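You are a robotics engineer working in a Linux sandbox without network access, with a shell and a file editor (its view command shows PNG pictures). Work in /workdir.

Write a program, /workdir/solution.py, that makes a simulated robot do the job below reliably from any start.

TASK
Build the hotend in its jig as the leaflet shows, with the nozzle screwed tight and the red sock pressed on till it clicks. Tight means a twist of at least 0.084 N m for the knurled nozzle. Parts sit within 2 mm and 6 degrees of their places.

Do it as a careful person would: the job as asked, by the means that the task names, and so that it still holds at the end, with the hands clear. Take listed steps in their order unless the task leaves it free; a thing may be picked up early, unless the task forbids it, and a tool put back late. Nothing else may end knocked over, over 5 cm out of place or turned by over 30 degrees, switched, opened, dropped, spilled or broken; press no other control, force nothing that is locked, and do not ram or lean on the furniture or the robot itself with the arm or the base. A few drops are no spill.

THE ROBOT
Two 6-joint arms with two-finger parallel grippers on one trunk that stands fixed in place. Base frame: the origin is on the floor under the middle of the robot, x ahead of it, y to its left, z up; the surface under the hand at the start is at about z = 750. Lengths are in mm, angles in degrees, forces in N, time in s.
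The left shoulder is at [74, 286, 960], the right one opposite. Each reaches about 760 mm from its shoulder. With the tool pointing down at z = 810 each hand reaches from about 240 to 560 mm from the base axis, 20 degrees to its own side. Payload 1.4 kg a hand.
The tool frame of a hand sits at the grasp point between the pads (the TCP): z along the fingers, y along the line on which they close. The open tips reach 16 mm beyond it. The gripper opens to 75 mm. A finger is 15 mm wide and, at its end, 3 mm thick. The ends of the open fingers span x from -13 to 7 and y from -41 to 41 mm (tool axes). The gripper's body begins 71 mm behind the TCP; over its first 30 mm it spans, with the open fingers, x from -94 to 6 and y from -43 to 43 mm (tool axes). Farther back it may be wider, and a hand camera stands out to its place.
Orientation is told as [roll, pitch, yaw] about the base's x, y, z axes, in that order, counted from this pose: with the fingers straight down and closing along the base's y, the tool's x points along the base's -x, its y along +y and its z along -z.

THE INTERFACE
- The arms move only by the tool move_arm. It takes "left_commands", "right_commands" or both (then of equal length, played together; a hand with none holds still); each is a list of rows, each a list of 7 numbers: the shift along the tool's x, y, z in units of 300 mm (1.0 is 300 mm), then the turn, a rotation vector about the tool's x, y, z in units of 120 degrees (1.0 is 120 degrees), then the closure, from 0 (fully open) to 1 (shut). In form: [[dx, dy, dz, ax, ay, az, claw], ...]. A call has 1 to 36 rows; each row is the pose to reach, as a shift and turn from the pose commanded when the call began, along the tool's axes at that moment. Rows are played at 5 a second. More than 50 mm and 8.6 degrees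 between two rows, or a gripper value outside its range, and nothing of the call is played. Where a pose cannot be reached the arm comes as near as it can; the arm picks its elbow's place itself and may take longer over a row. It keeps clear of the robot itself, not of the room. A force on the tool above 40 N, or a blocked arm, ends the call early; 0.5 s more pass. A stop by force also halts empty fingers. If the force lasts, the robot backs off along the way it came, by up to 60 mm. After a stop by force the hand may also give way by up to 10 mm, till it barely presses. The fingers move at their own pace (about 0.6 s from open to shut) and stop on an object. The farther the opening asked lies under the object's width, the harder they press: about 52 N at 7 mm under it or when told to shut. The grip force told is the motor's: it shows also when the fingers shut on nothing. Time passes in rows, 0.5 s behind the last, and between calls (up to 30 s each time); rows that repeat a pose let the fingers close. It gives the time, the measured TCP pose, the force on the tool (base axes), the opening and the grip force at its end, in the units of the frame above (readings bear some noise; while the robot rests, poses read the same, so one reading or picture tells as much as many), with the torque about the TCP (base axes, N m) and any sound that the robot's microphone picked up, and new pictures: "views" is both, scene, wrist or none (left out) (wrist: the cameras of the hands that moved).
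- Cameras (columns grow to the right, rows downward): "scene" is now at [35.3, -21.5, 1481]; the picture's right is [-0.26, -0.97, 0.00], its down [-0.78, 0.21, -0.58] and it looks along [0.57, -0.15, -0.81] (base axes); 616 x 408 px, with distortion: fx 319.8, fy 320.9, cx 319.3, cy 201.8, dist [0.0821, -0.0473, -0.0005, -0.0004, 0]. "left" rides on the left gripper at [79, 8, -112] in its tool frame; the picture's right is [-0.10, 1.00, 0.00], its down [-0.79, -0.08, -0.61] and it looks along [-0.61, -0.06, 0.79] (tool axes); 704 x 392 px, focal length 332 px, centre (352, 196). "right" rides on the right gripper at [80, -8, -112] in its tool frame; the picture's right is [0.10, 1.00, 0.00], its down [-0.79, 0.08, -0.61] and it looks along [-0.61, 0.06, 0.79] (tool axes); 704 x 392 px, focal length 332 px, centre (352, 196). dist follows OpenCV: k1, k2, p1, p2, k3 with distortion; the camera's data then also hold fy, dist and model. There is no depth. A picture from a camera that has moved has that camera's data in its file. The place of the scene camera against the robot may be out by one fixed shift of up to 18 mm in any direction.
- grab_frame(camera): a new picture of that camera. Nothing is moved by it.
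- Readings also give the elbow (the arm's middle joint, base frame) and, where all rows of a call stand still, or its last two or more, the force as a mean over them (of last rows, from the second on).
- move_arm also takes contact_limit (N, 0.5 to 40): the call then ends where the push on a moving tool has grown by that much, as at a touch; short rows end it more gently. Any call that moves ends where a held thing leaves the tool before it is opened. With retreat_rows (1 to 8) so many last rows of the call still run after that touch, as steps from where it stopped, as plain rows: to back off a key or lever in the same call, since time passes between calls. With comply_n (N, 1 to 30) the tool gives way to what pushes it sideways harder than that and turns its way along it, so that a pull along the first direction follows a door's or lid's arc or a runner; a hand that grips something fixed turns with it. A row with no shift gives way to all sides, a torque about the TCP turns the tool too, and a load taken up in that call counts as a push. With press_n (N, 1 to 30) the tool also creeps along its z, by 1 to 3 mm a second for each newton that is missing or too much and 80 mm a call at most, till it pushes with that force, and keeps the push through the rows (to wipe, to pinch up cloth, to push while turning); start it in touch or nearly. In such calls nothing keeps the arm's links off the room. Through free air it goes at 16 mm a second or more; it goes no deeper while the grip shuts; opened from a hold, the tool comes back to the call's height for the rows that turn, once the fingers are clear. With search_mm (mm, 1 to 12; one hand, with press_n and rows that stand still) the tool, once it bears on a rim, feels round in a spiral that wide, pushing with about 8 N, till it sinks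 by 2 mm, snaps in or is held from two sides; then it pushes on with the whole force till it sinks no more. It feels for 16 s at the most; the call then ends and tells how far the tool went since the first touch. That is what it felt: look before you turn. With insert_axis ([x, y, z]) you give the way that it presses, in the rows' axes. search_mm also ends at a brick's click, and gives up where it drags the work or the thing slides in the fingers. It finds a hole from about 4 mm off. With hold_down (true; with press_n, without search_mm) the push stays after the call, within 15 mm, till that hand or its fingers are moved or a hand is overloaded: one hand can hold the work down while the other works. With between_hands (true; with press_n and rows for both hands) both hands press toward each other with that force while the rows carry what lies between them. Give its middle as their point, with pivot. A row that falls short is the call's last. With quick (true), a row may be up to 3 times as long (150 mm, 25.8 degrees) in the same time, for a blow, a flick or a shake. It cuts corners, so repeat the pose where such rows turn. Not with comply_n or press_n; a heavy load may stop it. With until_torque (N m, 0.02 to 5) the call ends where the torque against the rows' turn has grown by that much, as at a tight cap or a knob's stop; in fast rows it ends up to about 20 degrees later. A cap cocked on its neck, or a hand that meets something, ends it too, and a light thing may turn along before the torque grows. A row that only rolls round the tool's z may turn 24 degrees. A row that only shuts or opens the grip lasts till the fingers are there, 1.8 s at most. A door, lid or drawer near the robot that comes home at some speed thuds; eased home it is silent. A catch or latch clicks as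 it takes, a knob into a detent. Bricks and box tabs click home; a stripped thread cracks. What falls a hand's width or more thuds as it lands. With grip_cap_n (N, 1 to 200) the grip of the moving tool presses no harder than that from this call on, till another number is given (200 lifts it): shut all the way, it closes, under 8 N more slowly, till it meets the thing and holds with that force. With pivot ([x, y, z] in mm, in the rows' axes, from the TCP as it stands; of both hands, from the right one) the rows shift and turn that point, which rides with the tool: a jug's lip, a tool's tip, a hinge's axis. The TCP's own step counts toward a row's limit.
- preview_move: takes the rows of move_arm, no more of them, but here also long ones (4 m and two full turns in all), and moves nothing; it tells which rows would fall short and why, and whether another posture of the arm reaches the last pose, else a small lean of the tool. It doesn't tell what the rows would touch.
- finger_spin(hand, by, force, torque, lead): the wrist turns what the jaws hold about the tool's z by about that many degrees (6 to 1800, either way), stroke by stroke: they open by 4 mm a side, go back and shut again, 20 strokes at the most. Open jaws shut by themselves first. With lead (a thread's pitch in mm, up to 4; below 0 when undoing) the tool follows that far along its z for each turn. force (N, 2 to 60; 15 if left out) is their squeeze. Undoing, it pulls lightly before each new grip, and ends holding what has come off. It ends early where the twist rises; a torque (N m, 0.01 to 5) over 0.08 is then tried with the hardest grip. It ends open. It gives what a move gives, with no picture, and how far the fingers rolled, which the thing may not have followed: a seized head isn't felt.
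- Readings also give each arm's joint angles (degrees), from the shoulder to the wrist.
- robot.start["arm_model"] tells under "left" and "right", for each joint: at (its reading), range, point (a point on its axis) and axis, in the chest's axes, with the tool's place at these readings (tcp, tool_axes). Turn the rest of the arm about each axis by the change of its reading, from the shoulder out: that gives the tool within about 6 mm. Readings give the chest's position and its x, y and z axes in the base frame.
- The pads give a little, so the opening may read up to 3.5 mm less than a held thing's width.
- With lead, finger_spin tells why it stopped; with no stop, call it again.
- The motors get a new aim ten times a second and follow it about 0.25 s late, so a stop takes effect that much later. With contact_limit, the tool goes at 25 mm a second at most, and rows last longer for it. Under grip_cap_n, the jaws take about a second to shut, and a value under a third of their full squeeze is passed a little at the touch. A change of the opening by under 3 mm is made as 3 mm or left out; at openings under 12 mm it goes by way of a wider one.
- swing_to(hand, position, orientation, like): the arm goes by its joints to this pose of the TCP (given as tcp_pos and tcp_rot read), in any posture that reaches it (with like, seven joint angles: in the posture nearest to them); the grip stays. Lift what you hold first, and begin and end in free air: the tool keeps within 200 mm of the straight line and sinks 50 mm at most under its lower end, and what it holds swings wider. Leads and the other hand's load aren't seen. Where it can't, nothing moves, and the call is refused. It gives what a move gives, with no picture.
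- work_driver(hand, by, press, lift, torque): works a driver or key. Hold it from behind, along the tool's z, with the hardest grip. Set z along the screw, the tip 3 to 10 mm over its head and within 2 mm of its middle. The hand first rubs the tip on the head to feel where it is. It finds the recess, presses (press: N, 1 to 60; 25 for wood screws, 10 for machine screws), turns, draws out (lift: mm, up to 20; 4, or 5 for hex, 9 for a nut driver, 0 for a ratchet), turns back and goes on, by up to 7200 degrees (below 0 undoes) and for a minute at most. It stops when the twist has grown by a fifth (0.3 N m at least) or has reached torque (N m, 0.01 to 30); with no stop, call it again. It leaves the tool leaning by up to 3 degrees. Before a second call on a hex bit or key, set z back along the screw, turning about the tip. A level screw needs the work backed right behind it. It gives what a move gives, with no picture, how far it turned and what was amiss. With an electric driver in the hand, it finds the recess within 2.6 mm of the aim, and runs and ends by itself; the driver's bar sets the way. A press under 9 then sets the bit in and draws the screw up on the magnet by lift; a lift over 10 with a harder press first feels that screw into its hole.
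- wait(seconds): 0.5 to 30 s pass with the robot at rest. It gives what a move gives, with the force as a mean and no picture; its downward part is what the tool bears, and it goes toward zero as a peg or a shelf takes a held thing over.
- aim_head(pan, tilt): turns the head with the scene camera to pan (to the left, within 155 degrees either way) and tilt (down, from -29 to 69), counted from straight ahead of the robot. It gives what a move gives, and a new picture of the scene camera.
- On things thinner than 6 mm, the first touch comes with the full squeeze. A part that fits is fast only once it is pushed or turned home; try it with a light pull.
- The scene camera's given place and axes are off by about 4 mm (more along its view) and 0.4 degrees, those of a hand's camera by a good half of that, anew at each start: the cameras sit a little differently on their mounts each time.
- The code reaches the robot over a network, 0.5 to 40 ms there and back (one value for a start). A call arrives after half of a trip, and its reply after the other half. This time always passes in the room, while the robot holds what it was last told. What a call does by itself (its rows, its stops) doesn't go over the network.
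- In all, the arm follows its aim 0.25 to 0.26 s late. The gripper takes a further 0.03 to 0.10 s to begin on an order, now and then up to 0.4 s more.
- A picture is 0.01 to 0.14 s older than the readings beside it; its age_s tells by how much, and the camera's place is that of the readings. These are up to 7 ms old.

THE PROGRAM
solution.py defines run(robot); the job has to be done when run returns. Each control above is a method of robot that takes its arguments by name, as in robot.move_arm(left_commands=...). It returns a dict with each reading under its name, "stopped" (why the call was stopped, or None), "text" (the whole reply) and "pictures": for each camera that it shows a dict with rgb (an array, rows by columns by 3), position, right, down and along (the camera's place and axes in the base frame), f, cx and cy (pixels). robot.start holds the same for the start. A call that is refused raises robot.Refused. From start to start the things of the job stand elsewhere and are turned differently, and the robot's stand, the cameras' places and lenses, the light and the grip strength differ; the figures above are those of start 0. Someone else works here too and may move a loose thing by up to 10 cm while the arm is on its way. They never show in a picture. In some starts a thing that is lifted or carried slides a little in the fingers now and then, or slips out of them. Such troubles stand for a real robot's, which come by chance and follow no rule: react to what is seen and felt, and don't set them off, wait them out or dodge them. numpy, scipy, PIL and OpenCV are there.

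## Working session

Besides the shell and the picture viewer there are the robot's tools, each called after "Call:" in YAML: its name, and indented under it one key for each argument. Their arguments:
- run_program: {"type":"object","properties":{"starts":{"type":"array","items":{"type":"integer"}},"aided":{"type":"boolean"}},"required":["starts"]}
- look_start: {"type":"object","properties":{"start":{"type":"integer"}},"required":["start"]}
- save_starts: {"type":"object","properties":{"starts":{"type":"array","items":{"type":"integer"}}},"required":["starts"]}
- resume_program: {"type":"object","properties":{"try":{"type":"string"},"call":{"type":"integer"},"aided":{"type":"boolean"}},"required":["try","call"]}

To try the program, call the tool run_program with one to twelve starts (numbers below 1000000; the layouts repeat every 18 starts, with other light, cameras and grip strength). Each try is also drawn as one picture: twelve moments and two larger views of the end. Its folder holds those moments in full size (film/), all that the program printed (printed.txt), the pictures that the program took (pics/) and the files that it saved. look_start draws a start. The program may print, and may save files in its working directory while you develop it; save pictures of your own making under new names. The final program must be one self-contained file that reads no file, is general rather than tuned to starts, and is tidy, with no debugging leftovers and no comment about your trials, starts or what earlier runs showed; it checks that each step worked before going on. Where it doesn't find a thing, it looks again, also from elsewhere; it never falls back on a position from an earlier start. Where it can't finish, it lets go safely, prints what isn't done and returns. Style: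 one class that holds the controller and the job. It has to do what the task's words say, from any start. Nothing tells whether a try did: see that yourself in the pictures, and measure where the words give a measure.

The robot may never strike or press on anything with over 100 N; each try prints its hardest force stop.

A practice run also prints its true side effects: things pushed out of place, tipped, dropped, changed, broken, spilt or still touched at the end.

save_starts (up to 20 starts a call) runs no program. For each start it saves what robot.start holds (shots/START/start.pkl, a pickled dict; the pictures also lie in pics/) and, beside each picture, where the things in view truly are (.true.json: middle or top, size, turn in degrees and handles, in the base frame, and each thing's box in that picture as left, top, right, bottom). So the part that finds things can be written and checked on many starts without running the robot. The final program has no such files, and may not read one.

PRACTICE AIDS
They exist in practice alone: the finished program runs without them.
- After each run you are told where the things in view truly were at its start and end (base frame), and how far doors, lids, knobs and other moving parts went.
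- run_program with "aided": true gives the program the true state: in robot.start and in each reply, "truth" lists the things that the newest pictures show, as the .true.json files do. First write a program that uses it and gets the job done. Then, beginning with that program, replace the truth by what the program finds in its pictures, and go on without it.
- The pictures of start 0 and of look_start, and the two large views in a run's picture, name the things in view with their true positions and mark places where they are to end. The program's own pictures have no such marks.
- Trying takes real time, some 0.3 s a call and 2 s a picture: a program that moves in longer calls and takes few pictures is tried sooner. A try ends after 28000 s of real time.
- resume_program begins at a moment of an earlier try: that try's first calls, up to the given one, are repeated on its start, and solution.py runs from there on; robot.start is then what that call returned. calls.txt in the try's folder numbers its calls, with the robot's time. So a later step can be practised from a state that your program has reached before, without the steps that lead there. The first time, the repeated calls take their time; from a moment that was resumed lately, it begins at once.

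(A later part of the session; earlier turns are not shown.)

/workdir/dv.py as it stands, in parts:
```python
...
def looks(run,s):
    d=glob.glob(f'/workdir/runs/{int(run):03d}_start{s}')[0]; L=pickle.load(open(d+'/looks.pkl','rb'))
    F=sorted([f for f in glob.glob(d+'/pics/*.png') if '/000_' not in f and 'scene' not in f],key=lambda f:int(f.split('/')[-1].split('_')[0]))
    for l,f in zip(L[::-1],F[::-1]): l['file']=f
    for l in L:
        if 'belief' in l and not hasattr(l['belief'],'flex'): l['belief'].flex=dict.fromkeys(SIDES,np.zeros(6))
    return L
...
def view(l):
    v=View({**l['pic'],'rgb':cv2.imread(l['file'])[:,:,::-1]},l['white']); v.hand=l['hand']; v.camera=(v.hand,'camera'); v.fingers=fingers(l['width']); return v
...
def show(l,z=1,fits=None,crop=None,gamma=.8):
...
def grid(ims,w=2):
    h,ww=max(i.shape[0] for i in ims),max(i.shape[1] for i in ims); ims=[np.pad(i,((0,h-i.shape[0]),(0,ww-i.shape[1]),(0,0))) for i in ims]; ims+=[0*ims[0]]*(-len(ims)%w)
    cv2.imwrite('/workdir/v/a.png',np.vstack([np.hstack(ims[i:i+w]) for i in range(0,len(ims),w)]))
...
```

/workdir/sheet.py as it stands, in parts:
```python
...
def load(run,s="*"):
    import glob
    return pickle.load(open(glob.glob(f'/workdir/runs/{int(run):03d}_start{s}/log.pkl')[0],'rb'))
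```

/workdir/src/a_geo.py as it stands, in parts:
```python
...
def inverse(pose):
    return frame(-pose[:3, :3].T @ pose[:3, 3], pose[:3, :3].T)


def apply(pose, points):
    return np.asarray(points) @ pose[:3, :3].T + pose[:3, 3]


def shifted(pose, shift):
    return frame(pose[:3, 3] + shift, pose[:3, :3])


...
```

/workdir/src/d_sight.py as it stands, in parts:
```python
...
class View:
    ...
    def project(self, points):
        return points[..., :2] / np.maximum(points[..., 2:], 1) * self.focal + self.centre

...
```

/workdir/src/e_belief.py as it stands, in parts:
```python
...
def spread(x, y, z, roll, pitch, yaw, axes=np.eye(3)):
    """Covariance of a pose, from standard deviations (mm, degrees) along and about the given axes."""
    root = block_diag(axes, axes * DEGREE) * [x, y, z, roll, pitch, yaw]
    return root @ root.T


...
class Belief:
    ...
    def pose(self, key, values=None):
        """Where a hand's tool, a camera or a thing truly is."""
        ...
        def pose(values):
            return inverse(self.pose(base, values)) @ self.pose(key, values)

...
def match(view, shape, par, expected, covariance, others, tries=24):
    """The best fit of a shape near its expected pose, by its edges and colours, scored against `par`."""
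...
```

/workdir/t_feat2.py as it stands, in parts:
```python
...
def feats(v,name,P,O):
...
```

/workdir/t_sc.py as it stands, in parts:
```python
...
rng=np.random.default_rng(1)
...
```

```bash
cd /workdir; export OPENBLAS_NUM_THREADS=1; cat > t_an.py <<'E'
from dv import *
R=[x for f in sorted(glob.glob('v/ft_0*.pkl')) for x in pickle.load(open(f,'rb'))]
F=[x for x in R if x['fit'] is not None and x['F']]
for x in F:
    n=x['name']; r=LOOKS[n].radius
    x['good']=x['d']<(8 if n in FLOORS else 5) and abs(x['tilt'])<14 and abs(x['yaw'])<8
    x['far']=x['d']>max(r,15)*1.0
def best(sel,key):
    B={}
    for x in F:
        if sel(x):
            k=(x['r'],x['s'],x['n'],x['name'])
            if k not in B or key(x)>key(B[k]): B[k]=x
    return list(B.values())
if __name__=='__main__':
  K='met msil mint ori osil oint side ci co reg main clutter cont'.split()
  for n in LOOKS:
    T=best(lambda x:x['name']==n and x['good'],lambda x:x['fit'].score); N=[x for x in F if x['name']==n and x['far'] and x['fit'].score>.68]
    print(n,len(T),len(N),'      '+'  '.join(f'{k:>9}' for k in ['score']+K))
    for lab,S,q in (('T 10/50',T,(10,50)),('F 50/90',N,(50,90))):
        if S: print('  ',lab,'  ',' '.join('%5.2f%5.2f'%tuple(np.percentile([x['fit'].score if k=='score' else x['F'][k] for x in S],q)) for k in ['score']+K))
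E
python3 t_an.py
```

```text
tray 53 50           score        met       msil       mint        ori       osil       oint       side         ci         co        reg       main    clutter       cont
   T 10/50     0.82 0.92  0.41 0.51  0.32 0.56  0.42 0.49  0.54 0.60  0.54 0.73  0.50 0.57  0.40 0.44  0.42 0.76  0.13 0.22  0.70 0.76  0.70 0.76  0.31 0.37  0.77 0.90
   F 50/90     0.73 0.79  0.41 0.45  0.38 0.55  0.40 0.46  0.44 0.53  0.56 0.65  0.40 0.53  0.34 0.38  0.66 0.80  0.29 0.37  0.67 0.73  0.67 0.73  0.36 0.40  0.75 0.85
jig 29 1           score        met       msil       mint        ori       osil       oint       side         ci         co        reg       main    clutter       cont
   T 10/50     0.80 0.93  0.49 0.64  0.37 0.61  0.52 0.64  0.46 0.57  0.40 0.53  0.46 0.59  0.18 0.21  0.45 0.72  0.13 0.25  0.66 0.86  0.65 0.86  0.20 0.24  0.56 0.63
   F 50/90     0.69 0.69  0.43 0.43  0.47 0.47  0.42 0.42  0.31 0.31  0.30 0.30  0.31 0.31  0.20 0.20  0.83 0.83  0.59 0.59  0.60 0.60  0.61 0.61  0.39 0.39  0.49 0.49
shroud 54 0           score        met       msil       mint        ori       osil       oint       side         ci         co        reg       main    clutter       cont
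   T 10/50     0.98 1.08  0.59 0.74  0.61 0.72  0.62 0.75  0.57 0.63  0.58 0.65  0.55 0.61  0.09 0.16  0.53 0.77  0.08 0.12  0.63 0.82  0.63 0.82  0.19 0.25  0.93 0.95
sock 45 26           score        met       msil       mint        ori       osil       oint       side         ci         co        reg       main    clutter       cont
   T 10/50     1.04 1.11  0.68 0.78  0.65 0.77  0.68 0.78  0.81 0.86  0.75 0.87  0.79 0.90  0.16 0.29  0.58 0.72  0.05 0.09  0.75 0.81  0.75 0.81  0.18 0.25  0.97 0.98
   F 50/90     0.74 0.80  0.55 0.72  0.41 0.84  0.65 0.78  0.61 0.70  0.45 0.70  0.77 0.86  0.20 0.30  0.31 0.58  0.21 0.40  0.32 0.54  0.32 0.54  0.37 0.63  0.69 0.81
core 38 12           score        met       msil       mint        ori       osil       oint       side         ci         co        reg       main    clutter       cont
   T 10/50     0.90 1.00  0.63 0.75  0.67 0.79  0.59 0.71  0.57 0.82  0.68 0.79  0.52 0.83  0.12 0.24  0.20 0.57  0.03 0.09  0.29 0.64  0.29 0.64  0.18 0.32  0.92 0.97
   F 50/90     0.70 0.75  0.52 0.67  0.45 0.63  0.55 0.70  0.55 0.68  0.34 0.61  0.63 0.78  0.26 0.43  0.27 0.38  0.17 0.24  0.26 0.34  0.26 0.34  0.62 0.78  0.78 0.91
cooler 40 65           score        met       msil       mint        ori       osil       oint       side         ci         co        reg       main    clutter       cont
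   T 10/50     0.78 0.89  0.59 0.72  0.52 0.70  0.59 0.71  0.37 0.51  0.49 0.63  0.30 0.49  0.16 0.24  0.64 0.80  0.04 0.36  0.57 0.74  0.57 0.74  0.29 0.34  0.70 0.78
   F 50/90     0.72 0.80  0.39 0.51  0.32 0.51  0.40 0.53  0.35 0.48  0.17 0.37  0.38 0.53  0.28 0.41  0.81 0.93  0.73 0.90  0.85 0.93  0.85 0.93  0.46 0.80  0.43 0.64
fan 49 130           score        met       msil       mint        ori       osil       oint       side         ci         co        reg       main    clutter       cont
   T 10/50     1.01 1.09  0.72 0.78  0.77 0.86  0.52 0.68  0.64 0.74  0.76 0.84  0.44 0.56 -0.00 0.06  0.34 0.56  0.06 0.08  0.51 0.62  0.51 0.65  0.42 0.48  0.93 0.95
   F 50/90     0.80 0.98  0.55 0.72  0.58 0.78  0.54 0.78  0.48 0.63  0.55 0.77  0.42 0.69  0.23 0.37  0.68 0.87  0.35 0.63  0.70 0.89  0.71 0.92  0.48 0.62  0.71 0.85
ring 37 84           score        met       msil       mint        ori       osil       oint       side         ci         co        reg       main    clutter       cont
   T 10/50     0.96 1.05  0.68 0.84  0.67 0.84  0.73 0.82  0.81 0.87  0.71 0.81  0.92 0.94  0.38 0.43  0.71 0.79  0.01 0.02  0.62 0.73  0.62 0.73  0.36 0.53  0.88 0.93
   F 50/90     0.79 0.89  0.59 0.71  0.54 0.71  0.60 0.88  0.48 0.59  0.44 0.67  0.46 0.92  0.15 0.29  0.94 0.99  0.48 0.73  0.94 0.98  0.94 0.98  0.21 0.70  0.60 0.75
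nozzle 32 151           score        met       msil       mint        ori       osil       oint       side         ci         co        reg       main    clutter       cont
   T 10/50     0.83 1.06  0.57 0.69  0.57 0.70  0.54 0.70  0.38 0.53  0.45 0.64  0.13 0.34 -0.06 0.07  0.56 0.75  0.02 0.22  0.55 0.77  0.42 0.71  0.65 0.79  0.77 0.93
   F 50/90     0.75 0.88  0.44 0.58  0.45 0.59  0.45 0.65  0.31 0.50  0.36 0.61  0.25 0.54  0.15 0.27  0.59 0.84  0.35 0.71  0.60 0.78  0.67 0.87  0.59 0.76  0.72 0.89
```

```bash
cd /workdir; export OPENBLAS_NUM_THREADS=1; cat > t_an2.py <<'E'
from t_an import *
from scipy.optimize import minimize
names=[n for n in LOOKS if n not in FLOORS]
T=best(lambda x:x['name'] in names and x['good'] and x['F']['z']<300,lambda x:x['fit'].score); N=[x for x in F if x['name'] in names and x['far'] and x['fit'].score>.55 and x['F']['z']<330]
S=T+N; y=np.r_[np.ones(len(T)),np.zeros(len(N))]; print(len(T),len(N))
def fit(K,bias=True,verbose=False):
    def fv(x): return [eval(k,{'np':np},x['F']) for k in K]+([x['name']==n for n in names] if bias else [1])
    A=np.array([fv(x) for x in S],float)
    def L(w): z=A@w; p=1/(1+np.exp(-z)); return np.sum(np.logaddexp(0,z)-y*z)+.003*w[:len(K)]@w[:len(K)]+.3*np.var(w[len(K):]),A.T@(p-y)+np.r_[.006*w[:len(K)],.6*(w[len(K):]-w[len(K):].mean())/len(w[len(K):])]
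    r=minimize(L,np.zeros(A.shape[1]),jac=True); z=A@r.x
    if verbose:
        print(K,r.x,'loss %.1f'%r.fun)
        for n in names:
            k=np.array([x['name']==n for x in S]); print('  ',n,'T',np.sort(z[k&(y==1)])[:6].round(1),'F',np.sort(z[k&(y==0)])[::-1][:6].round(1))
        for x,zz in zip(S,z): x['z']=zz
    return r.fun
if __name__=='__main__':
    ALL='met msil mint ori osil oint side ci co reg main clutter cont share np.log(px)'.split(); K=[]
    for _ in range(7):
        c=sorted((fit(K+[k]),k) for k in ALL if k not in K); print([(k,round(l,1)) for l,k in c[:4]]); K.append(c[0][1])
    fit(K,verbose=True)
E
python3 t_an2.py
```

```text
253 1004
[('met', np.float64(153.0)), ('cont', np.float64(181.1)), ('osil', np.float64(194.6)), ('ori', np.float64(201.1))]
[('cont', np.float64(91.8)), ('osil', np.float64(117.7)), ('ori', np.float64(122.5)), ('reg', np.float64(123.6))]
[('reg', np.float64(73.3)), ('np.log(px)', np.float64(77.1)), ('ci', np.float64(78.5)), ('main', np.float64(81.4))]
[('ori', np.float64(59.4)), ('np.log(px)', np.float64(64.6)), ('share', np.float64(65.3)), ('oint', np.float64(67.8))]
[('np.log(px)', np.float64(54.1)), ('share', np.float64(54.9)), ('clutter', np.float64(55.4)), ('side', np.float64(55.5))]
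[('clutter', np.float64(49.6)), ('side', np.float64(49.8)), ('main', np.float64(52.0)), ('share', np.float64(52.9))]
[('side', np.float64(42.5)), ('main', np.float64(47.3)), ('share', np.float64(48.4)), ('msil', np.float64(49.5))]
['met', 'cont', 'reg', 'ori', 'np.log(px)', 'clutter', 'side'] [ 13.04  14.07   9.34  17.34   5.41   7.68  -8.84 -54.55 -57.62 -53.64 -53.21 -59.34 -57.04 -54.45] loss 42.5
   shroud T [2.4 3.3 6.5 7.3 7.3 7.4] F [-4.2 -5.2 -6.1 -6.2 -6.9 -7.2]
   sock T [3.8 4.9 5.3 5.7 5.9 6. ] F [-2.5 -3.2 -3.3 -4.2 -4.3 -4.3]
   core T [0.9 0.9 2.4 2.6 3.1 3.5] F [-1.1 -2.8 -2.9 -3.1 -3.2 -3.5]
   cooler T [-0.3  1.4  1.8  2.1  2.8  2.8] F [-0.3 -2.  -2.1 -2.4 -2.5 -2.7]
   fan T [-0.1  1.3  1.5  2.1  2.1  2.2] F [-0.6 -1.1 -1.7 -1.8 -2.1 -2.1]
   ring T [-1.2  0.1  1.5  2.3  2.5  2.6] F [ 0.4 -0.3 -1.5 -1.5 -1.7 -2.2]
   nozzle T [-7.7 -3.  -1.4 -0.6  0.2  0.7] F [ 3.3  3.  -0.6 -1.1 -1.2 -1.3]
```

```bash
cd /workdir; export OPENBLAS_NUM_THREADS=1; cat > t.py <<'E'
from t_an2 import *
for K in (['met','cont','ci','ori','side','np.log(px)'],['met','cont','ci','ori-side/2','np.log(px)','share'],['met','cont','ci','ori','co','np.log(px)'],['met','cont','reg','ori-side/2','np.log(px)']):
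    fit(K,verbose=True)
B=sorted([x for x,yy in zip(S,y) if x['name']=='nozzle' and not yy],key=lambda x:-x['z'])[:6]+sorted([x for x,yy in zip(S,y) if yy],key=lambda x:x['z'])[:9]
I=[]
for x in B:
    l=byn(x['r'],x['s'])[x['n']]; v=view(l); u=v.size-v.project(apply(x['fit'].seen,LOOKS[x['name']].centre)); u=np.clip(u,[50,45],v.size-[50,45])
    I.append(show(l,3,[(x['name'],x['z'],x['fit'].seen)],(u[0]-50,u[1]-45,u[0]+50,u[1]+45))); print(x['r'],x['s'],x['n'],x['name'],round(x['z'],1),round(x['d']),round(x['F']['share'],2),round(x['F']['z']))
grid(I,5)
E
python3 t.py
```

```text
253 1004
['met', 'cont', 'ci', 'ori', 'side', 'np.log(px)'] [ 13.15  14.88   4.96  13.78  -7.45   4.5  -44.37 -47.81 -43.96 -41.93 -48.27 -46.73 -43.4 ] loss 53.8
   shroud T [2.4 3.8 6.2 6.4 6.5 6.8] F [-4.1 -4.6 -5.  -5.6 -6.  -6.2]
   sock T [3.4 4.1 4.1 4.5 4.6 4.9] F [-2.3 -2.9 -3.1 -3.2 -3.4 -3.9]
   core T [0.8 1.  1.3 1.5 3.4 4.1] F [-1.1 -1.9 -2.5 -2.7 -2.8 -3.1]
   cooler T [-0.1  1.5  2.8  2.9  3.7  4.3] F [-1.3 -2.5 -2.6 -3.1 -3.3 -3.6]
   fan T [0.7 0.9 1.3 1.6 1.7 2. ] F [-0.1 -1.  -1.5 -1.9 -1.9 -2. ]
   ring T [-0.5 -0.4  0.8  1.4  2.2  2.3] F [ 0.4 -0.3 -0.5 -1.2 -1.3 -1.6]
   nozzle T [-7.7 -3.2 -3.1 -2.6 -1.  -0.1] F [ 3.7  3.2  1.3  0.5 -0.2 -0.6]
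['met', 'cont', 'ci', 'ori-side/2', 'np.log(px)', 'share'] [ 13.76  14.65   5.15  13.76   3.74   2.96 -44.41 -48.26 -44.68 -42.2  -48.32 -47.79 -44.1 ] loss 52.7
   shroud T [2.1 4.1 6.  6.2 6.5 7. ] F [-4.5 -5.1 -5.3 -5.6 -5.8 -6.4]
   sock T [3.7 4.2 4.3 4.7 4.9 5. ] F [-2.6 -3.  -3.  -3.5 -3.7 -3.8]
   core T [1.  1.  1.6 1.7 3.4 4.3] F [-2.3 -2.3 -2.5 -2.6 -2.6 -2.8]
   cooler T [-0.   1.6  1.7  2.9  3.6  3.9] F [-0.9 -2.3 -2.6 -3.5 -4.  -4.3]
   fan T [0.3 0.9 1.3 1.6 1.6 1.9] F [ 0.1 -0.9 -1.4 -1.8 -2.2 -2.3]
   ring T [-0.7 -0.3  1.1  1.8  2.5  2.6] F [ 0.5 -0.5 -1.2 -1.2 -1.5 -1.8]
   nozzle T [-7.2 -4.4 -3.1 -2.4 -1.2 -0.5] F [ 3.6  2.1  1.2  0.6 -0.4 -0.5]
['met', 'cont', 'ci', 'ori', 'co', 'np.log(px)'] [ 16.06  14.5    5.68  10.17  -0.76   4.64 -45.76 -49.6  -45.71 -44.38 -49.92 -48.99 -44.72] loss 59.9
   shroud T [1.8 4.  6.  6.3 6.5 6.6] F [-3.7 -4.3 -5.1 -5.3 -5.4 -5.7]
   sock T [4.  4.1 4.1 4.1 4.6 4.9] F [-2.1 -2.6 -3.  -3.6 -4.  -4. ]
   core T [-0.3  0.7  1.5  1.5  2.4  3. ] F [-1.  -1.1 -1.4 -1.4 -2.3 -3.3]
   cooler T [-0.4  1.7  2.5  2.8  4.1  4.4] F [-1.1 -2.  -2.3 -3.2 -3.3 -3.7]
   fan T [0.2 0.3 1.  1.1 1.1 1.3] F [ 0.6 -0.2 -0.4 -0.4 -0.8 -0.8]
   ring T [0.2 0.7 1.7 2.6 2.7 3. ] F [-0.3 -0.4 -1.7 -1.9 -2.4 -2.6]
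   nozzle T [-6.  -5.1 -4.  -2.7 -1.5 -1. ] F [ 3.5  3.   0.9  0.8  0.2 -0.1]
['met', 'cont', 'reg', 'ori-side/2', 'np.log(px)'] [ 12.48  15.17   7.01  14.41   4.14 -44.86 -47.95 -44.29 -42.75 -49.1  -47.36 -43.65] loss 49.8
   shroud T [2.9 3.6 6.4 6.6 6.9 6.9] F [-5.3 -5.4 -5.7 -6.1 -7.  -7.4]
   sock T [4.7 5.  5.6 5.8 5.8 6. ] F [-2.9 -3.1 -3.2 -3.8 -4.3 -4.3]
   core T [1.2 1.6 2.1 2.4 4.2 4.2] F [-1.7 -2.9 -3.2 -3.4 -3.4 -3.5]
   cooler T [0.2 1.3 2.4 2.5 3.2 3.5] F [-0.5 -2.6 -3.  -3.6 -3.6 -3.8]
   fan T [1.1 1.1 1.4 1.8 1.9 1.9] F [-1.1 -1.4 -1.4 -1.6 -1.6 -1.9]
   ring T [-2.  -0.4  0.6  1.1  2.1  2.3] F [ 0.8 -0.3 -0.5 -1.  -1.3 -1.5]
   nozzle T [-7.8 -2.8 -2.6 -2.2 -0.8  0.2] F [ 4.2  2.1  0.6 -0.2 -0.4 -0.9]
007 1 17 nozzle 4.2 17 0.29 178
007 7 23 nozzle 2.1 21 1.0 258
008 11 23 nozzle 0.6 43 0.92 227
007 5 20 nozzle -0.2 77 0.92 271
007 1 10 nozzle -0.4 303 0.82 230
007 0 13 nozzle -0.9 21 0.97 305
007 6 17 nozzle -7.8 1 1.0 257
007 6 20 nozzle -2.8 2 0.78 272
007 2 20 nozzle -2.6 2 0.34 295
007 2 17 nozzle -2.2 2 1.0 272
008 11 13 ring -2.0 2 0.77 260
007 5 17 nozzle -0.8 4 0.9 221
007 2 20 ring -0.4 4 0.99 252
007 7 13 nozzle 0.2 2 0.77 263
007 1 10 cooler 0.2 1 1.0 222
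```

View /workdir/v/a.png

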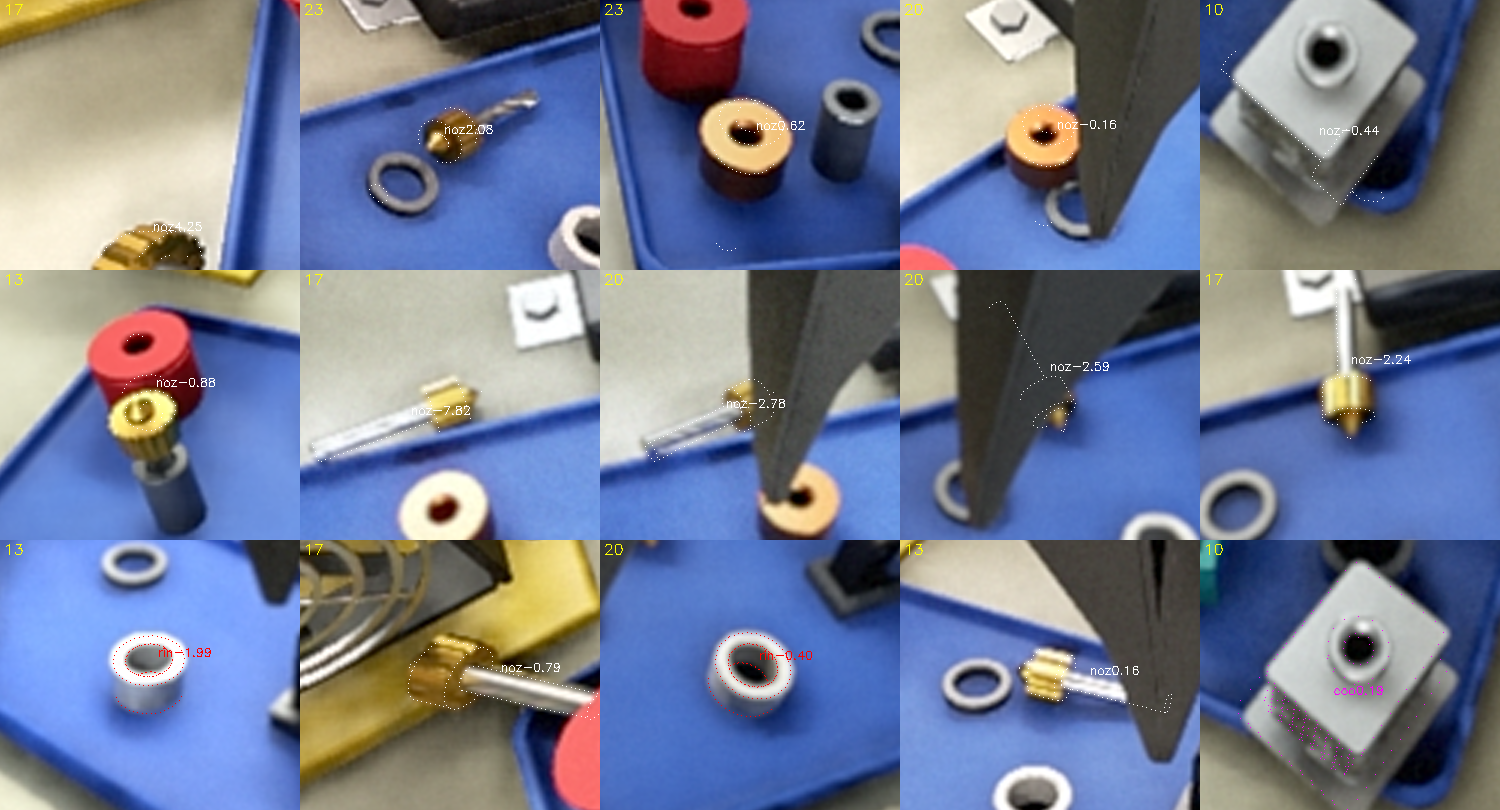

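```bash
cd /workdir; ls *.py; cat m_all.py; ls runs; cat v/o1.txt v/o2.txt | grep -c runs; ps aux | grep t_feat | wc -l
```

```text
an1.py
an2.py
an3.py
an4.py
bun.py
dev.py
devjob.py
dv.py
geo.py
kin.py
lg.py
m2.py
m_all.py
m_all2.py
m_col.py
m_fin.py
m_fin2.py
m_fin3.py
m_jig.py
m_parts.py
m_stack.py
m_tray.py
mont.py
old_shapes.py
plt.py
sheet.py
solution.py
t.py
t1.py
t2.py
t3.py
t4.py
t5.py
t6.py
t_an.py
t_an2.py
t_cp.py
t_cp2.py
t_feat.py
t_feat2.py
t_j.py
t_p.py
t_s2.py
t_s3.py
t_sc.py
t_search.py
t_v1.py
tab.py
tab2.py
vis0.py
from bun import *
import os,re
def allfits(name,minscore=0.45):
    out=[]
    for d in sorted(glob.glob('runs/0*_start*/looks.pkl')):
        r,s=re.match(r'runs/(\d+)_start(\d+)',d).groups()
        if int(r)<9: continue
        try: L=looks(r,s)
        except Exception as e: continue
        for l in L:
            for n,sc,T in l['fits']:
                if n==name and sc>minscore and 'file' in l: out.append((int(r),int(s),l,sc,T))
    return out
def hid(l,v,name):
    b=l['belief']; cam=inverse(b.pose(v.camera))
    return [(v.fingers,cam@b.pose(v.hand))]+[(SHAPES[o],cam@b.pose(o)) for o in SHAPES if o!=name and o in b.values]
if __name__=='__main__':
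    F=[f for f in allfits('jig') if f[2]['belief'].parents.get('cooler') is None and f[4][2,3]<230]
    F=sorted(F,key=lambda f:f[4][2,3])[:6]
    ims=[]
    for r,s,l,sc,T in F:
        v=view(l); ims.append(cv2.resize(draw(v,[(SHAPES['jig'],T)],3,gamma=.6,others=hid(l,v,'jig')),(520,420)))
    cv2.imwrite('v/a.png',np.vstack([np.hstack(ims[:3]),np.hstack(ims[3:6])]))
002_start1
003_start0
004_start0
005_start14
005_start2
005_start5
006_start4
007_start0
007_start1
007_start2
007_start3
007_start4
007_start5
007_start6
007_start7
007_start8
008_start11
008_start12
008_start14
008_start15
008_start17
008_start9
009_start0
009_start4
010_start1
010_start20
011_start20
012_start19
013_start0
014_start0
014_start2
015_start0
016_start0
017_start0
018_start6
019_start0
019_start2
020_start0
021_start0
022_start0
023_start0
024_start0
025_start0
026_start0
027_start0
028_start17
028_start3
12
3
```

```bash
cd /workdir; export OPENBLAS_NUM_THREADS=1; cat t_sc.py; cat > t_trk.py <<'E'
from t_feat2 import *
import re,collections
out=[]; rng=np.random.default_rng(1)
for d in sorted(glob.glob('runs/0*_start*/looks.pkl')):
    r,s=re.match(r'runs/(\d+)_start(\d+)',d).groups()
    if not 9<=int(r)<=27 or int(r) in (15,16,17,23,24,26): continue
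    L=[l for l in looks(r,s) if 'file' in l and l['fits']]
    for l in L[::max(1,len(L)//14)]:
        v=view(l); b=l['belief']; cam=inverse(b.pose(v.camera)); P={n:T for n,sc,T in l['fits'] if sc>.4}
        for n,T in P.items():
            if n=='tray': continue
            O=[(v.fingers,cam@b.pose(v.hand))]+[(SHAPES[o],P.get(o,cam@b.pose(o))) for o in SHAPES if o!=n and o in b.values]
            par=b.parents.get(n); kind='held' if par in SIDES else 'seated' if par else 'loose'
            for true in (1,0):
                a=rng.uniform(0,7); E=T if true else shifted(T,cam[:3,:3]@[np.cos(a),np.sin(a),0]*(LOOKS[n].radius+18))
                f=match(v,SHAPES[n],LOOKS[n].par,E,spread(*([1]*3 if true else [2.5]*3),3,3,3),O,8)
                F=feats(v,n,f.seen,O) if f.score else None
                if F: out.append(dict(r=r,s=s,n=l['n'],name=n,kind=kind,true=true,score=f.score,F=F,seen=f.seen,stack=sum(b.parents.get(p) in LOOKS for p in PARTS)))
    print(r,s,len(out),flush=True)
pickle.dump(out,open('v/trk.pkl','wb'))
E
time python3 t_trk.py | tail -1
```

```text
from m_all import *
rng=np.random.default_rng(1)
def sc(v,sh,E,C,H):
    met,seen,ev,share=match(v,sh,E,C,H,12); o=v.outline(sh,seen,H)
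    if not met or len(o[0])<20: return None
    return met,v.slide(o,seen,1)[0],share
for name in sys.argv[1:]:
    F=allfits(name,0.0); F=[F[i] for i in rng.permutation(len(F))[:45]]; A=[];B=[]
    for r,s,l,s0,T in F:
        v=view(l); H=hid(l,v,name); C=spread(1.5,1.5,2,1.5,1.5,1.5)
        a=sc(v,SHAPES[name],T,C,H)
        d=rng.normal(size=3)*[1,1,0]; d=unit(d)*rng.uniform(20,50); R=inverse(l['belief'].pose(v.camera))[:3,:3]
        b=sc(v,SHAPES[name],shifted(T,R@d),spread(4,4,4,3,3,3),H)
        if a: A.append(a)
        if b: B.append(b)
    A,B=np.array(A),np.array(B); q=lambda x,p:np.round(np.percentile(x,p),2)
    print(name,len(A),'met',q(A[:,0],[3,15,50]),q(B[:,0],[50,90,100]),'comb',q(A[:,:2].mean(1),[3,15,50]),q(B[:,:2].mean(1),[50,90,100]),'share',q(A[:,2],[3,50]),flush=True)Traceback (most recent call last):
  File "/workdir/t_trk.py", line 16, in <module>
    f=match(v,SHAPES[n],LOOKS[n].par,E,spread(*([1]*3 if true else [2.5]*3),3,3,3),O,8)
              ~~~~~~^^^
KeyError: 'left'

real	0m1.389s
user	0m0.771s
sys	0m0.134s
```

```bash
cd /workdir; export OPENBLAS_NUM_THREADS=1; sed -i "s/if n=='tray': continue/if n=='tray' or n not in SHAPES: continue/" t_trk.py; time python3 t_trk.py | tail -1; cat > t.py <<'E'
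from dv import *
R=pickle.load(open('v/trk.pkl','rb'))
def S(F): return F['met']+F['cont']+F['ori']-F['side']/2+.4*F['ci']+.3*np.log(F['px']/40)+.2*F['share']
for n in LOOKS:
  for kind in ('loose','held','seated'):
    T=[x for x in R if x['name']==n and x['kind']==kind and x['true'] and x['F']['share']>.4]; N=[x for x in R if x['name']==n and x['kind']==kind and not x['true'] and x['F']['share']>.4]
    if T: print(f'{n:7}{kind:7}',len(T),'old',np.percentile([x['score'] for x in T],[0,10,50]),np.percentile([x['score'] for x in N] or [0],[50,90,100]),'new',np.percentile([S(x['F']) for x in T],[0,10,50]),np.percentile([S(x['F']) for x in N] or [0],[50,90,100]))
from t_an import F,best
for n in LOOKS:
    T=best(lambda x:x['name']==n and x['good'] and x['F']['share']>.4,lambda x:x['fit'].score); N=[x for x in F if x['name']==n and x['far'] and x['F']['share']>.4]
    print(f'{n:7} search',len(T),np.percentile([S(x['F']) for x in T],[0,10,50,90]),np.percentile([S(x['F']) for x in N] or [0],[50,90,99,100]))
E
python3 t.py
```

```text
027 0 922
jig    loose   116 old [0.65 0.9  0.98] [0.27 0.45 0.65] new [1.75 2.39 2.71] [1.01 1.39 1.74]
shroud loose   28 old [0.94 0.96 1.03] [0.32 0.4  0.55] new [2.57 2.6  2.71] [1.25 1.52 1.73]
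shroud held    15 old [1.   1.01 1.02] [0.27 0.32 0.46] new [2.8  2.85 2.88] [1.02 1.22 1.4 ]
shroud seated  20 old [0.86 0.91 1.01] [0.32 0.41 0.46] new [2.63 2.69 2.76] [1.02 1.42 1.53]
sock   loose   21 old [0.95 1.02 1.11] [0.26 0.47 0.5 ] new [2.65 2.76 2.98] [1.18 1.51 1.65]
sock   held    4 old [0.6  0.6  0.64] [0.39 0.41 0.41] new [1.95 1.95 2.07] [1.42 1.47 1.49]
sock   seated  7 old [0.85 0.88 0.94] [0.36 0.51 0.52] new [2.57 2.58 2.72] [1.54 1.67 1.77]
core   loose   8 old [0.94 0.95 0.98] [0.25 0.43 0.48] new [2.31 2.45 2.54] [0.97 1.42 1.62]
core   held    4 old [1.01 1.03 1.08] [0.36 0.51 0.55] new [2.83 2.84 2.88] [1.16 1.5  1.6 ]
core   seated  34 old [0.85 0.95 1.05] [0.23 0.41 1.11] new [2.49 2.58 2.71] [1.   1.35 2.58]
cooler loose   32 old [0.7  0.85 1.  ] [0.41 0.5  0.74] new [2.16 2.38 2.6 ] [1.11 1.3  1.84]
cooler held    31 old [1.   1.06 1.12] [0.53 0.67 0.73] new [2.46 2.68 2.76] [1.19 1.71 1.88]
cooler seated  21 old [0.81 0.93 1.03] [0.46 0.64 0.74] new [2.   2.23 2.61] [1.13 1.54 1.66]
fan    loose   24 old [0.8  0.87 1.  ] [0.31 0.5  0.56] new [2.28 2.48 2.59] [1.13 1.49 1.6 ]
fan    held    4 old [0.95 0.96 1.02] [0.53 0.68 0.72] new [2.61 2.63 2.74] [1.36 1.73 1.85]
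fan    seated  14 old [1.   1.01 1.18] [0.38 0.68 0.76] new [2.56 2.63 2.78] [1.11 1.76 1.81]
ring   loose   22 old [0.89 0.96 1.05] [0.14 0.26 0.76] new [2.28 2.43 2.63] [0.51 0.97 1.79]
ring   held    1 old [0.79 0.79 0.79] [0.3 0.3 0.3] new [2.42 2.42 2.42] [1.11 1.11 1.11]
ring   seated  3 old [0.67 0.72 0.9 ] [0.3  0.48 0.49] new [2.08 2.13 2.34] [1.22 1.48 1.7 ]
nozzle loose   8 old [0.83 0.88 1.08] [0.17 0.52 0.62] new [1.95 1.96 2.14] [0.62 1.46 1.6 ]
nozzle held    4 old [0.87 0.9  1.01] [0.4  0.56 0.6 ] new [2.19 2.25 2.47] [1.07 1.22 1.25]
nozzle seated  25 old [0.86 0.91 1.08] [0.33 0.51 0.6 ] new [2.06 2.21 2.55] [1.01 1.48 1.59]
tray    search 53 [2.11 2.37 2.69 2.88] [2.03 2.34 2.44 2.45]
jig     search 28 [1.94 2.13 2.33 2.76] [1.39 1.64 1.81 1.82]
shroud  search 54 [2.32 2.65 2.81 2.99] [1.3  1.62 1.82 1.87]
sock    search 45 [2.49 2.76 2.92 3.07] [1.3  1.91 2.21 2.26]
core    search 37 [2.23 2.36 2.66 2.82] [1.5  1.77 1.98 2.02]
cooler  search 40 [2.03 2.17 2.5  2.68] [1.33 1.61 1.81 1.96]
fan     search 49 [2.34 2.53 2.73 2.92] [1.69 2.15 2.32 2.47]
ring    search 37 [2.2  2.45 2.7  2.86] [1.26 1.98 2.33 2.43]
nozzle  search 30 [1.63 2.05 2.41 2.59] [1.42 1.81 2.1  2.38]
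real	4m30.700s
user	2m56.214s
sys	0m0.427s
```

```bash
cd /workdir; export OPENBLAS_NUM_THREADS=1; cat v/o1.txt v/o2.txt | grep -c runs; python3 t_feat2.py | wc -l; cat > t.py <<'E'
from t_an import *
def S(F): return F['met']+F['cont']+F['ori']-F['side']/2+.4*F['ci']+.3*np.log(F['px']/40)+.2*F['share']
key=lambda x:(x['r'],x['s'],x['n'],x['name'])
for n in LOOKS:
    T={key(x):x for x in best(lambda x:x['name']==n and x['good'] and x['F']['share']>.4,lambda x:S(x['F']))}
    W={key(x):x for x in best(lambda x:x['name']==n and not x['good'] and not x['far'] and x['F']['share']>.4,lambda x:S(x['F']))}
    N=[x for x in F if x['name']==n and x['far'] and x['F']['share']>.4]
    V=[x for x in R if x['fit'] is None and x['name']==n and x['inview'] and x['dist']<280+8*LOOKS[n].radius]
    print(n,'inview',len(V),'proposed',sum(x['proposed'] for x in V),'found',len(T),np.percentile([S(x['F']) for x in T.values()],[0,10,50,90]),'far',np.sort([S(x['F']) for x in N])[-5:])
    w=sorted(W.values(),key=lambda x:-S(x['F']))[:7]
    print('    wrong way:',' '.join(f"{S(x['F']):.2f}/{S(T[key(x)]['F']) if key(x) in T else 0:.2f}({x['s']}:{x['n']} d{x['d']:.0f} t{x['tilt']:.0f} y{x['yaw']:.0f})" for x in w))
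E
python3 t.py
```

```text
14
4
tray inview 80 proposed 80 found 73 [2.11 2.3  2.68 2.9 ] far [2.44 2.44 2.44 2.44 2.45]
    wrong way: 2.73/2.58(3:10 d15 t0 y-0) 2.61/0.00(6:13 d34 t0 y-1) 2.57/2.68(3:7 d13 t0 y0) 2.53/2.66(1:23 d11 t0 y-0) 2.49/2.83(5:17 d31 t0 y0) 2.49/0.00(3:17 d10 t0 y0) 2.47/2.57(12:23 d9 t0 y-0)
jig inview 34 proposed 34 found 33 [1.94 2.15 2.35 2.8 ] far [1.8  1.81 1.81 1.82 1.83]
    wrong way: 2.26/0.00(3:7 d11 t1 y1) 2.14/2.58(4:7 d5 t1 y-180) 2.06/0.00(3:10 d27 t0 y1) 2.00/2.90(7:7 d13 t0 y-180) 2.00/2.72(5:13 d6 t0 y179) 1.95/2.73(5:10 d20 t0 y179) 1.93/2.54(1:7 d5 t0 y178)
shroud inview 79 proposed 79 found 74 [2.15 2.57 2.79 2.98] far [1.77 1.81 1.82 1.83 1.87]
    wrong way: 2.84/0.00(2:13 d6 t1 y1) 2.71/0.00(7:7 d8 t3 y1) 2.64/3.07(1:23 d1 t179 y-180) 2.61/2.98(1:20 d1 t179 y-180) 2.54/3.14(8:13 d11 t1 y-180) 2.52/2.99(0:13 d12 t1 y-180) 2.48/0.00(14:23 d7 t1 y1)
sock inview 59 proposed 59 found 61 [2.16 2.72 2.91 3.07] far [2.2  2.21 2.23 2.26 2.31]
    wrong way: 2.46/2.97(12:20 d2 t88 y0) 2.39/3.02(8:13 d1 t174 y0) 2.38/3.05(8:10 d1 t179 y0) 2.38/3.06(15:13 d1 t178 y0) 2.33/2.97(14:13 d2 t179 y0) 2.30/3.07(11:17 d2 t178 y0) 2.28/2.95(7:23 d1 t88 y0)
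core inview 55 proposed 52 found 52 [2.14 2.29 2.57 2.81] far [2.   2.02 2.07 2.07 2.12]
    wrong way: 2.68/2.82(7:17 d4 t-23 y0) 2.43/2.52(6:17 d5 t25 y0) 2.41/2.57(4:10 d4 t178 y0) 2.40/2.51(12:23 d4 t16 y0) 2.31/2.71(4:23 d2 t178 y0) 2.30/2.83(4:13 d2 t176 y0) 2.30/2.74(2:20 d9 t29 y0)
cooler inview 61 proposed 58 found 54 [1.71 2.17 2.42 2.67] far [1.79 1.83 1.85 1.86 1.96]
    wrong way: 2.66/0.00(2:13 d8 t2 y1) 2.32/2.35(7:7 d5 t-0 y2) 2.21/2.34(0:23 d3 t1 y90) 2.19/2.50(1:20 d0 t5 y-84) 2.12/2.63(11:20 d1 t4 y-90) 2.12/2.68(1:17 d2 t1 y90) 2.08/2.34(15:23 d0 t1 y89)
fan inview 72 proposed 68 found 68 [2.1  2.45 2.72 2.9 ] far [2.46 2.47 2.64 2.65 2.66]
    wrong way: 2.70/0.00(2:13 d5 t2 y1) 2.70/0.00(7:7 d10 t2 y-1) 2.67/2.97(0:13 d1 t90 y1) 2.67/0.00(3:7 d13 t3 y1) 2.66/2.91(7:13 d7 t86 y-88) 2.57/2.92(12:17 d7 t90 y-90) 2.55/0.00(3:10 d6 t3 y2)
ring inview 67 proposed 54 found 54 [2.2  2.48 2.68 2.87] far [2.3  2.33 2.33 2.36 2.43]
    wrong way: 2.16/2.86(1:23 d6 t93 y0) 2.16/2.84(7:23 d5 t99 y0) 2.15/2.79(11:23 d10 t86 y0) 2.14/2.72(11:17 d8 t102 y0) 2.14/2.88(15:13 d7 t97 y0) 2.14/2.86(1:20 d7 t85 y0) 2.13/2.73(12:13 d8 t101 y0)
nozzle inview 50 proposed 49 found 44 [1.63 2.   2.4  2.55] far [2.1  2.17 2.21 2.21 2.38]
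    wrong way: 2.48/2.41(11:17 d2 t-18 y0) 2.39/2.51(12:17 d3 t15 y0) 2.34/2.59(1:20 d1 t-23 y0) 2.21/2.48(8:13 d2 t-15 y0) 2.17/1.94(14:23 d5 t-0 y0) 2.15/2.48(8:23 d14 t-12 y0) 2.03/2.08(7:13 d13 t18 y0)
```

```bash
cd /workdir; export OPENBLAS_NUM_THREADS=1; cat > t.py <<'E'
from t_an import *
def S(F): return F['met']+F['cont']+F['ori']-F['side']/2+.4*F['ci']+.3*np.log(F['px']/40)+.2*F['share']
I=[]
for n,k in (('fan',7),('ring',3)):
  for x in sorted(best(lambda x:x['name']==n and x['far'] and x['F']['share']>.4,lambda x:S(x['F'])),key=lambda x:-S(x['F']))[:k]:
    l=byn(x['r'],x['s'])[x['n']]; v=view(l); u=v.size-v.project(apply(x['fit'].seen,LOOKS[x['name']].centre)); u=np.clip(u,[70,55],v.size-[70,55])
    I.append(show(l,2,[(x['name'],S(x['F']),x['fit'].seen)],(u[0]-70,u[1]-55,u[0]+70,u[1]+55))); print(x['s'],x['n'],n,round(x['d']),round(x['x']),end=' | ')
print([(x['s'],x['n'],int(x['dist'])) for x in R if x['fit'] is None and x['name']=='ring' and x['inview'] and x['dist']<350 and not x['proposed']])
for x in [x for x in R if x['fit'] is None and x['name']=='ring' and x['inview'] and x['dist']<350 and not x['proposed']][::3]:
    l=byn(x['r'],x['s'])[x['n']]; I.append(show(l,.4,[]))
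grid(I,5)
E
python3 t.py
```

```text
17 17 fan 41 63 | 11 17 fan 43 58 | 14 13 fan 90 60 | 14 7 fan 103 50 | 5 10 fan 46 59 | 7 13 fan 32 65 | 14 10 fan 116 28 | 5 10 ring 157 18 | 5 13 ring 189 17 | 8 7 ring 88 -38 | [('0', 17, 226), ('2', 17, 247), ('3', 17, 243), ('4', 13, 251), ('4', 17, 232), ('5', 13, 295), ('6', 17, 242), ('7', 17, 236), ('8', 13, 252), ('8', 17, 241), ('8', 20, 269), ('12', 17, 245), ('14', 10, 347)]
```

View /workdir/v/a.png

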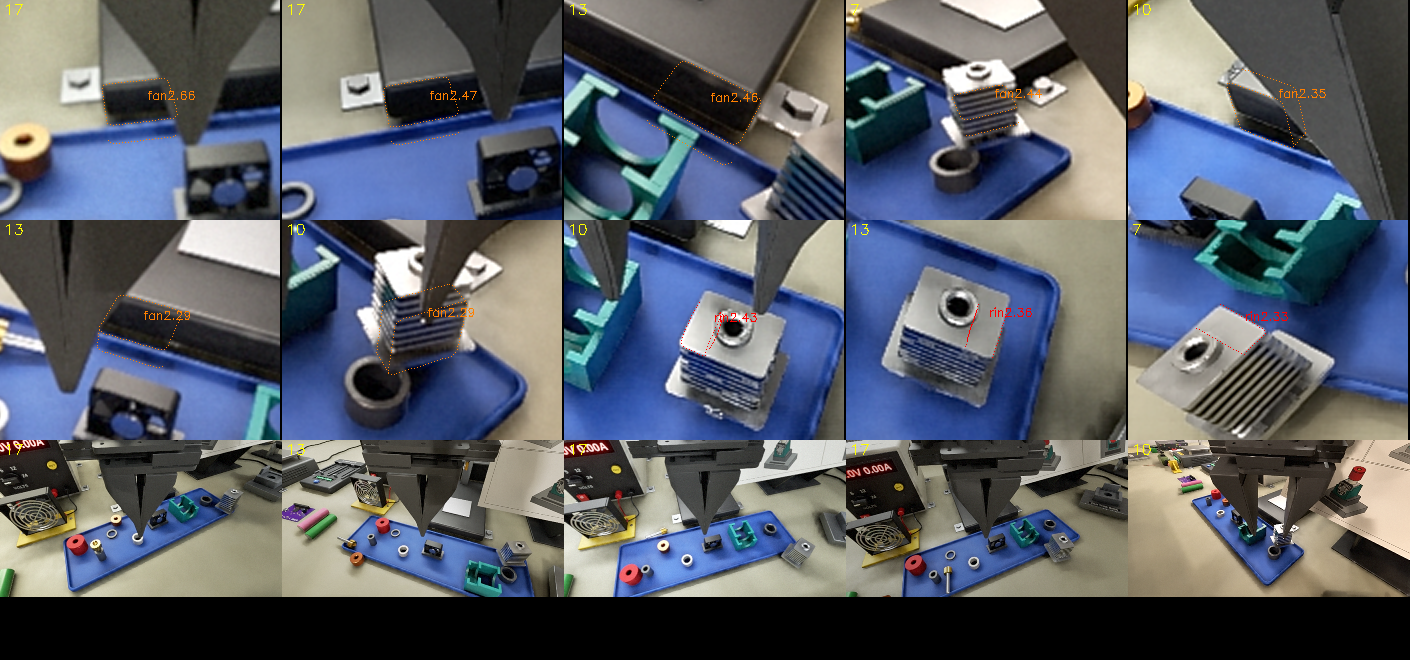

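```bash
cd /workdir; export OPENBLAS_NUM_THREADS=1; cat > t.py <<'E'
from t_an import *
def S(F): return F['met']+F['cont']+F['ori']-F['side']/2+.4*F['ci']+.3*np.log(F['px']/40)+.2*F['share']
for n in LOOKS:
    T=best(lambda x:x['name']==n and x['good'] and x['F']['share']>.4,lambda x:S(x['F'])); C=np.array([x['F']['col'] for x in T])
    print(n,COLOURS[LOOKS[n].material],*np.percentile(C,[3,50,97],axis=0).T)
for x in [x for x in R if x['fit'] is None and x['name']=='ring' and x['inview'] and x['dist']<350 and not x['proposed']][::2]:
    l=byn(x['r'],x['s'])[x['n']]; v=view(l)
    t=[y for y in F if (y['r'],y['s'],y['n'],y['name'])==(x['r'],x['s'],x['n'],'ring')]
    print(x['s'],x['n'],l['white'],sorted({(int(y['x'])//10*10,int(y['d'])//10*10) for y in t}))
E
python3 t.py
```

```text
tray ((-0.42, 0.85, -0.4), (0.2, 0.25, 0.6)) [-0.49 -0.41 -0.35] [0.67 0.78 0.9 ] [-0.49 -0.32 -0.13]
jig ((-0.06, 0.2, -0.55), (0.07, 0.08, 0.5)) [-0.08 -0.04 -0.  ] [0.1  0.18 0.22] [-1.06 -0.65 -0.2 ]
shroud ((-1.1, 0.17, -0.7), (0.42, 0.15, 0.8)) [-1.41 -1.15 -0.76] [0.17 0.25 0.35] [-1.34 -0.99 -0.56]
sock ((1.3, 0.22, -0.5), (0.4, 0.18, 0.7)) [0.91 1.1  1.43] [0.16 0.24 0.3 ] [-1.07 -0.66 -0.05]
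core ((0.6, -0.3, -0.7), (0.22, 0.25, 0.9)) [0.01 0.33 0.71] [-0.52 -0.25  0.08] [-0.8  -0.1   0.52]
cooler ((-0.05, 0.19, -0.1), (0.08, 0.1, 0.7)) [-0.12 -0.04 -0.02] [0.08 0.2  0.33] [-0.74 -0.41  0.23]
fan ((-0.05, 0.2, -1.5), (0.15, 0.22, 0.45)) [-0.1  -0.06 -0.03] [0.19 0.26 0.34] [-1.63 -1.24 -0.83]
ring ((-0.04, 0.21, 0.5), (0.08, 0.1, 0.35)) [-0.09 -0.05 -0.02] [0.18 0.28 0.34] [0.01 0.29 0.48]
nozzle ((0.3, -0.75, -0.8), (0.17, 0.33, 1.0)) [0.01 0.15 0.29] [-0.87 -0.51 -0.05] [-0.87 -0.21  0.29]
0 17 [130. 124.  93.] [(-70, 100), (-70, 110), (-70, 150)]
3 17 [131. 122.  91.] [(-60, 30), (-60, 40), (0, 140), (50, 190)]
4 17 [165. 164. 128.] [(-60, 40), (0, 140), (40, 190)]
6 17 [169. 168. 153.] [(50, 70), (50, 80)]
8 13 [143. 132.  99.] [(-30, 160), (-30, 180)]
8 20 [120. 116.  92.] [(0, 290), (20, 330), (20, 340), (50, 100)]
14 10 [140. 119.  86.] [(0, 30), (40, 140), (50, 180)]
```

```bash
cd /workdir; export OPENBLAS_NUM_THREADS=1; cat tab2.py | head -20; python3 tab2.py | cut -c1-230; cat lg.py; cat solution.py
```

```text
from dv import *
import json
for s in range(18):
    T={}
    for f in glob.glob(f'shots/{s}/pics/*.true.json'):
        d=json.load(open(f)); 
        for t in (d if isinstance(d,list) else d.get('things',d)): T[t['name']]=t
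    t=T.get('hotend tray'); 
    if not t: print(s,'no tray'); continue
    P=inverse(frame([*t['centre'][:2],750],turn(Z,t['yaw']))); out=f"{s} T{t['centre'][0]:.0f},{t['centre'][1]:.0f},{t['yaw']:.0f} {t['size'][0]:.0f}"
    for k,n in NAMES.items():
        if k in T and n!='tray': p=apply(P,T[k]['centre']); out+=f" {n[:3]}{p[0]:.0f},{p[1]:.0f}"+(f"/{T[k]['tilt']}" if T[k]['tilt']>3 else '')
    print(out)
"brief log: python lg.py run start [from to]"
import sys,re
f=f'/workdir/runs/{int(sys.argv[1]):03d}_start{sys.argv[2]}/log.txt'; L=open(f).read().split('\n')
if len(sys.argv)>3:
    a,b=int(sys.argv[3]),int(sys.argv[4]); n=0
    for l in L:
        m=re.match(r'\s*#(\d+)',l); n=int(m.group(1)) if m else n
        if a<=n<=b: print(re.sub(r' +',' ',l).replace('[ ','[')[:200])
else:
    out=''; n=0
    for l in L:
        m=re.match(r'\s*#(\d+)',l); n=int(m.group(1)) if m else n
        if 'ERR' in l: out+=' %d:'%n+','.join(l.split('[')[1].strip(' ]').split()[:3])
        elif not m and l.strip() and 'CHECKP' not in l: out+='\n#%d '%n+re.sub(r' +',' ',l)[:200]
        elif m and l.startswith('#') and re.search(r'g=\d+\s+(\{.*?\})?\s*[a-zA-Z]',l): out+='\n'+l.split()[0]+' '+re.sub(r'.*g=\d+\s+(\{.*?\})?\s*','',l)[:150]+'\n'
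    print(out)
import sys; sys.path.insert(0,'/workdir')
from devjob import *
def run(robot):
    j=Dev(robot)
    def main():
        for h in SIDES: j.park(h); j.calibrate(h)
        for n in ('tray','jig'):
            if j.trust[n]<FAIR: j.find(n)
        for n in ('cooler','shroud','fan','core','nozzle','sock'):
            j.say('STEP',n)
            if j.trust[n]<FAIR: j.attempt(j.find,n)
            if n in('cooler','fan','core','nozzle'):
                if j.attempt(j.inspect,n): j.attempt(j.plan,n)
    j.guard(main)Traceback (most recent call last):
  File "/workdir/tab2.py", line 11, in <module>
    for k,n in NAMES.items():
               ^^^^^
NameError: name 'NAMES' is not defined
```

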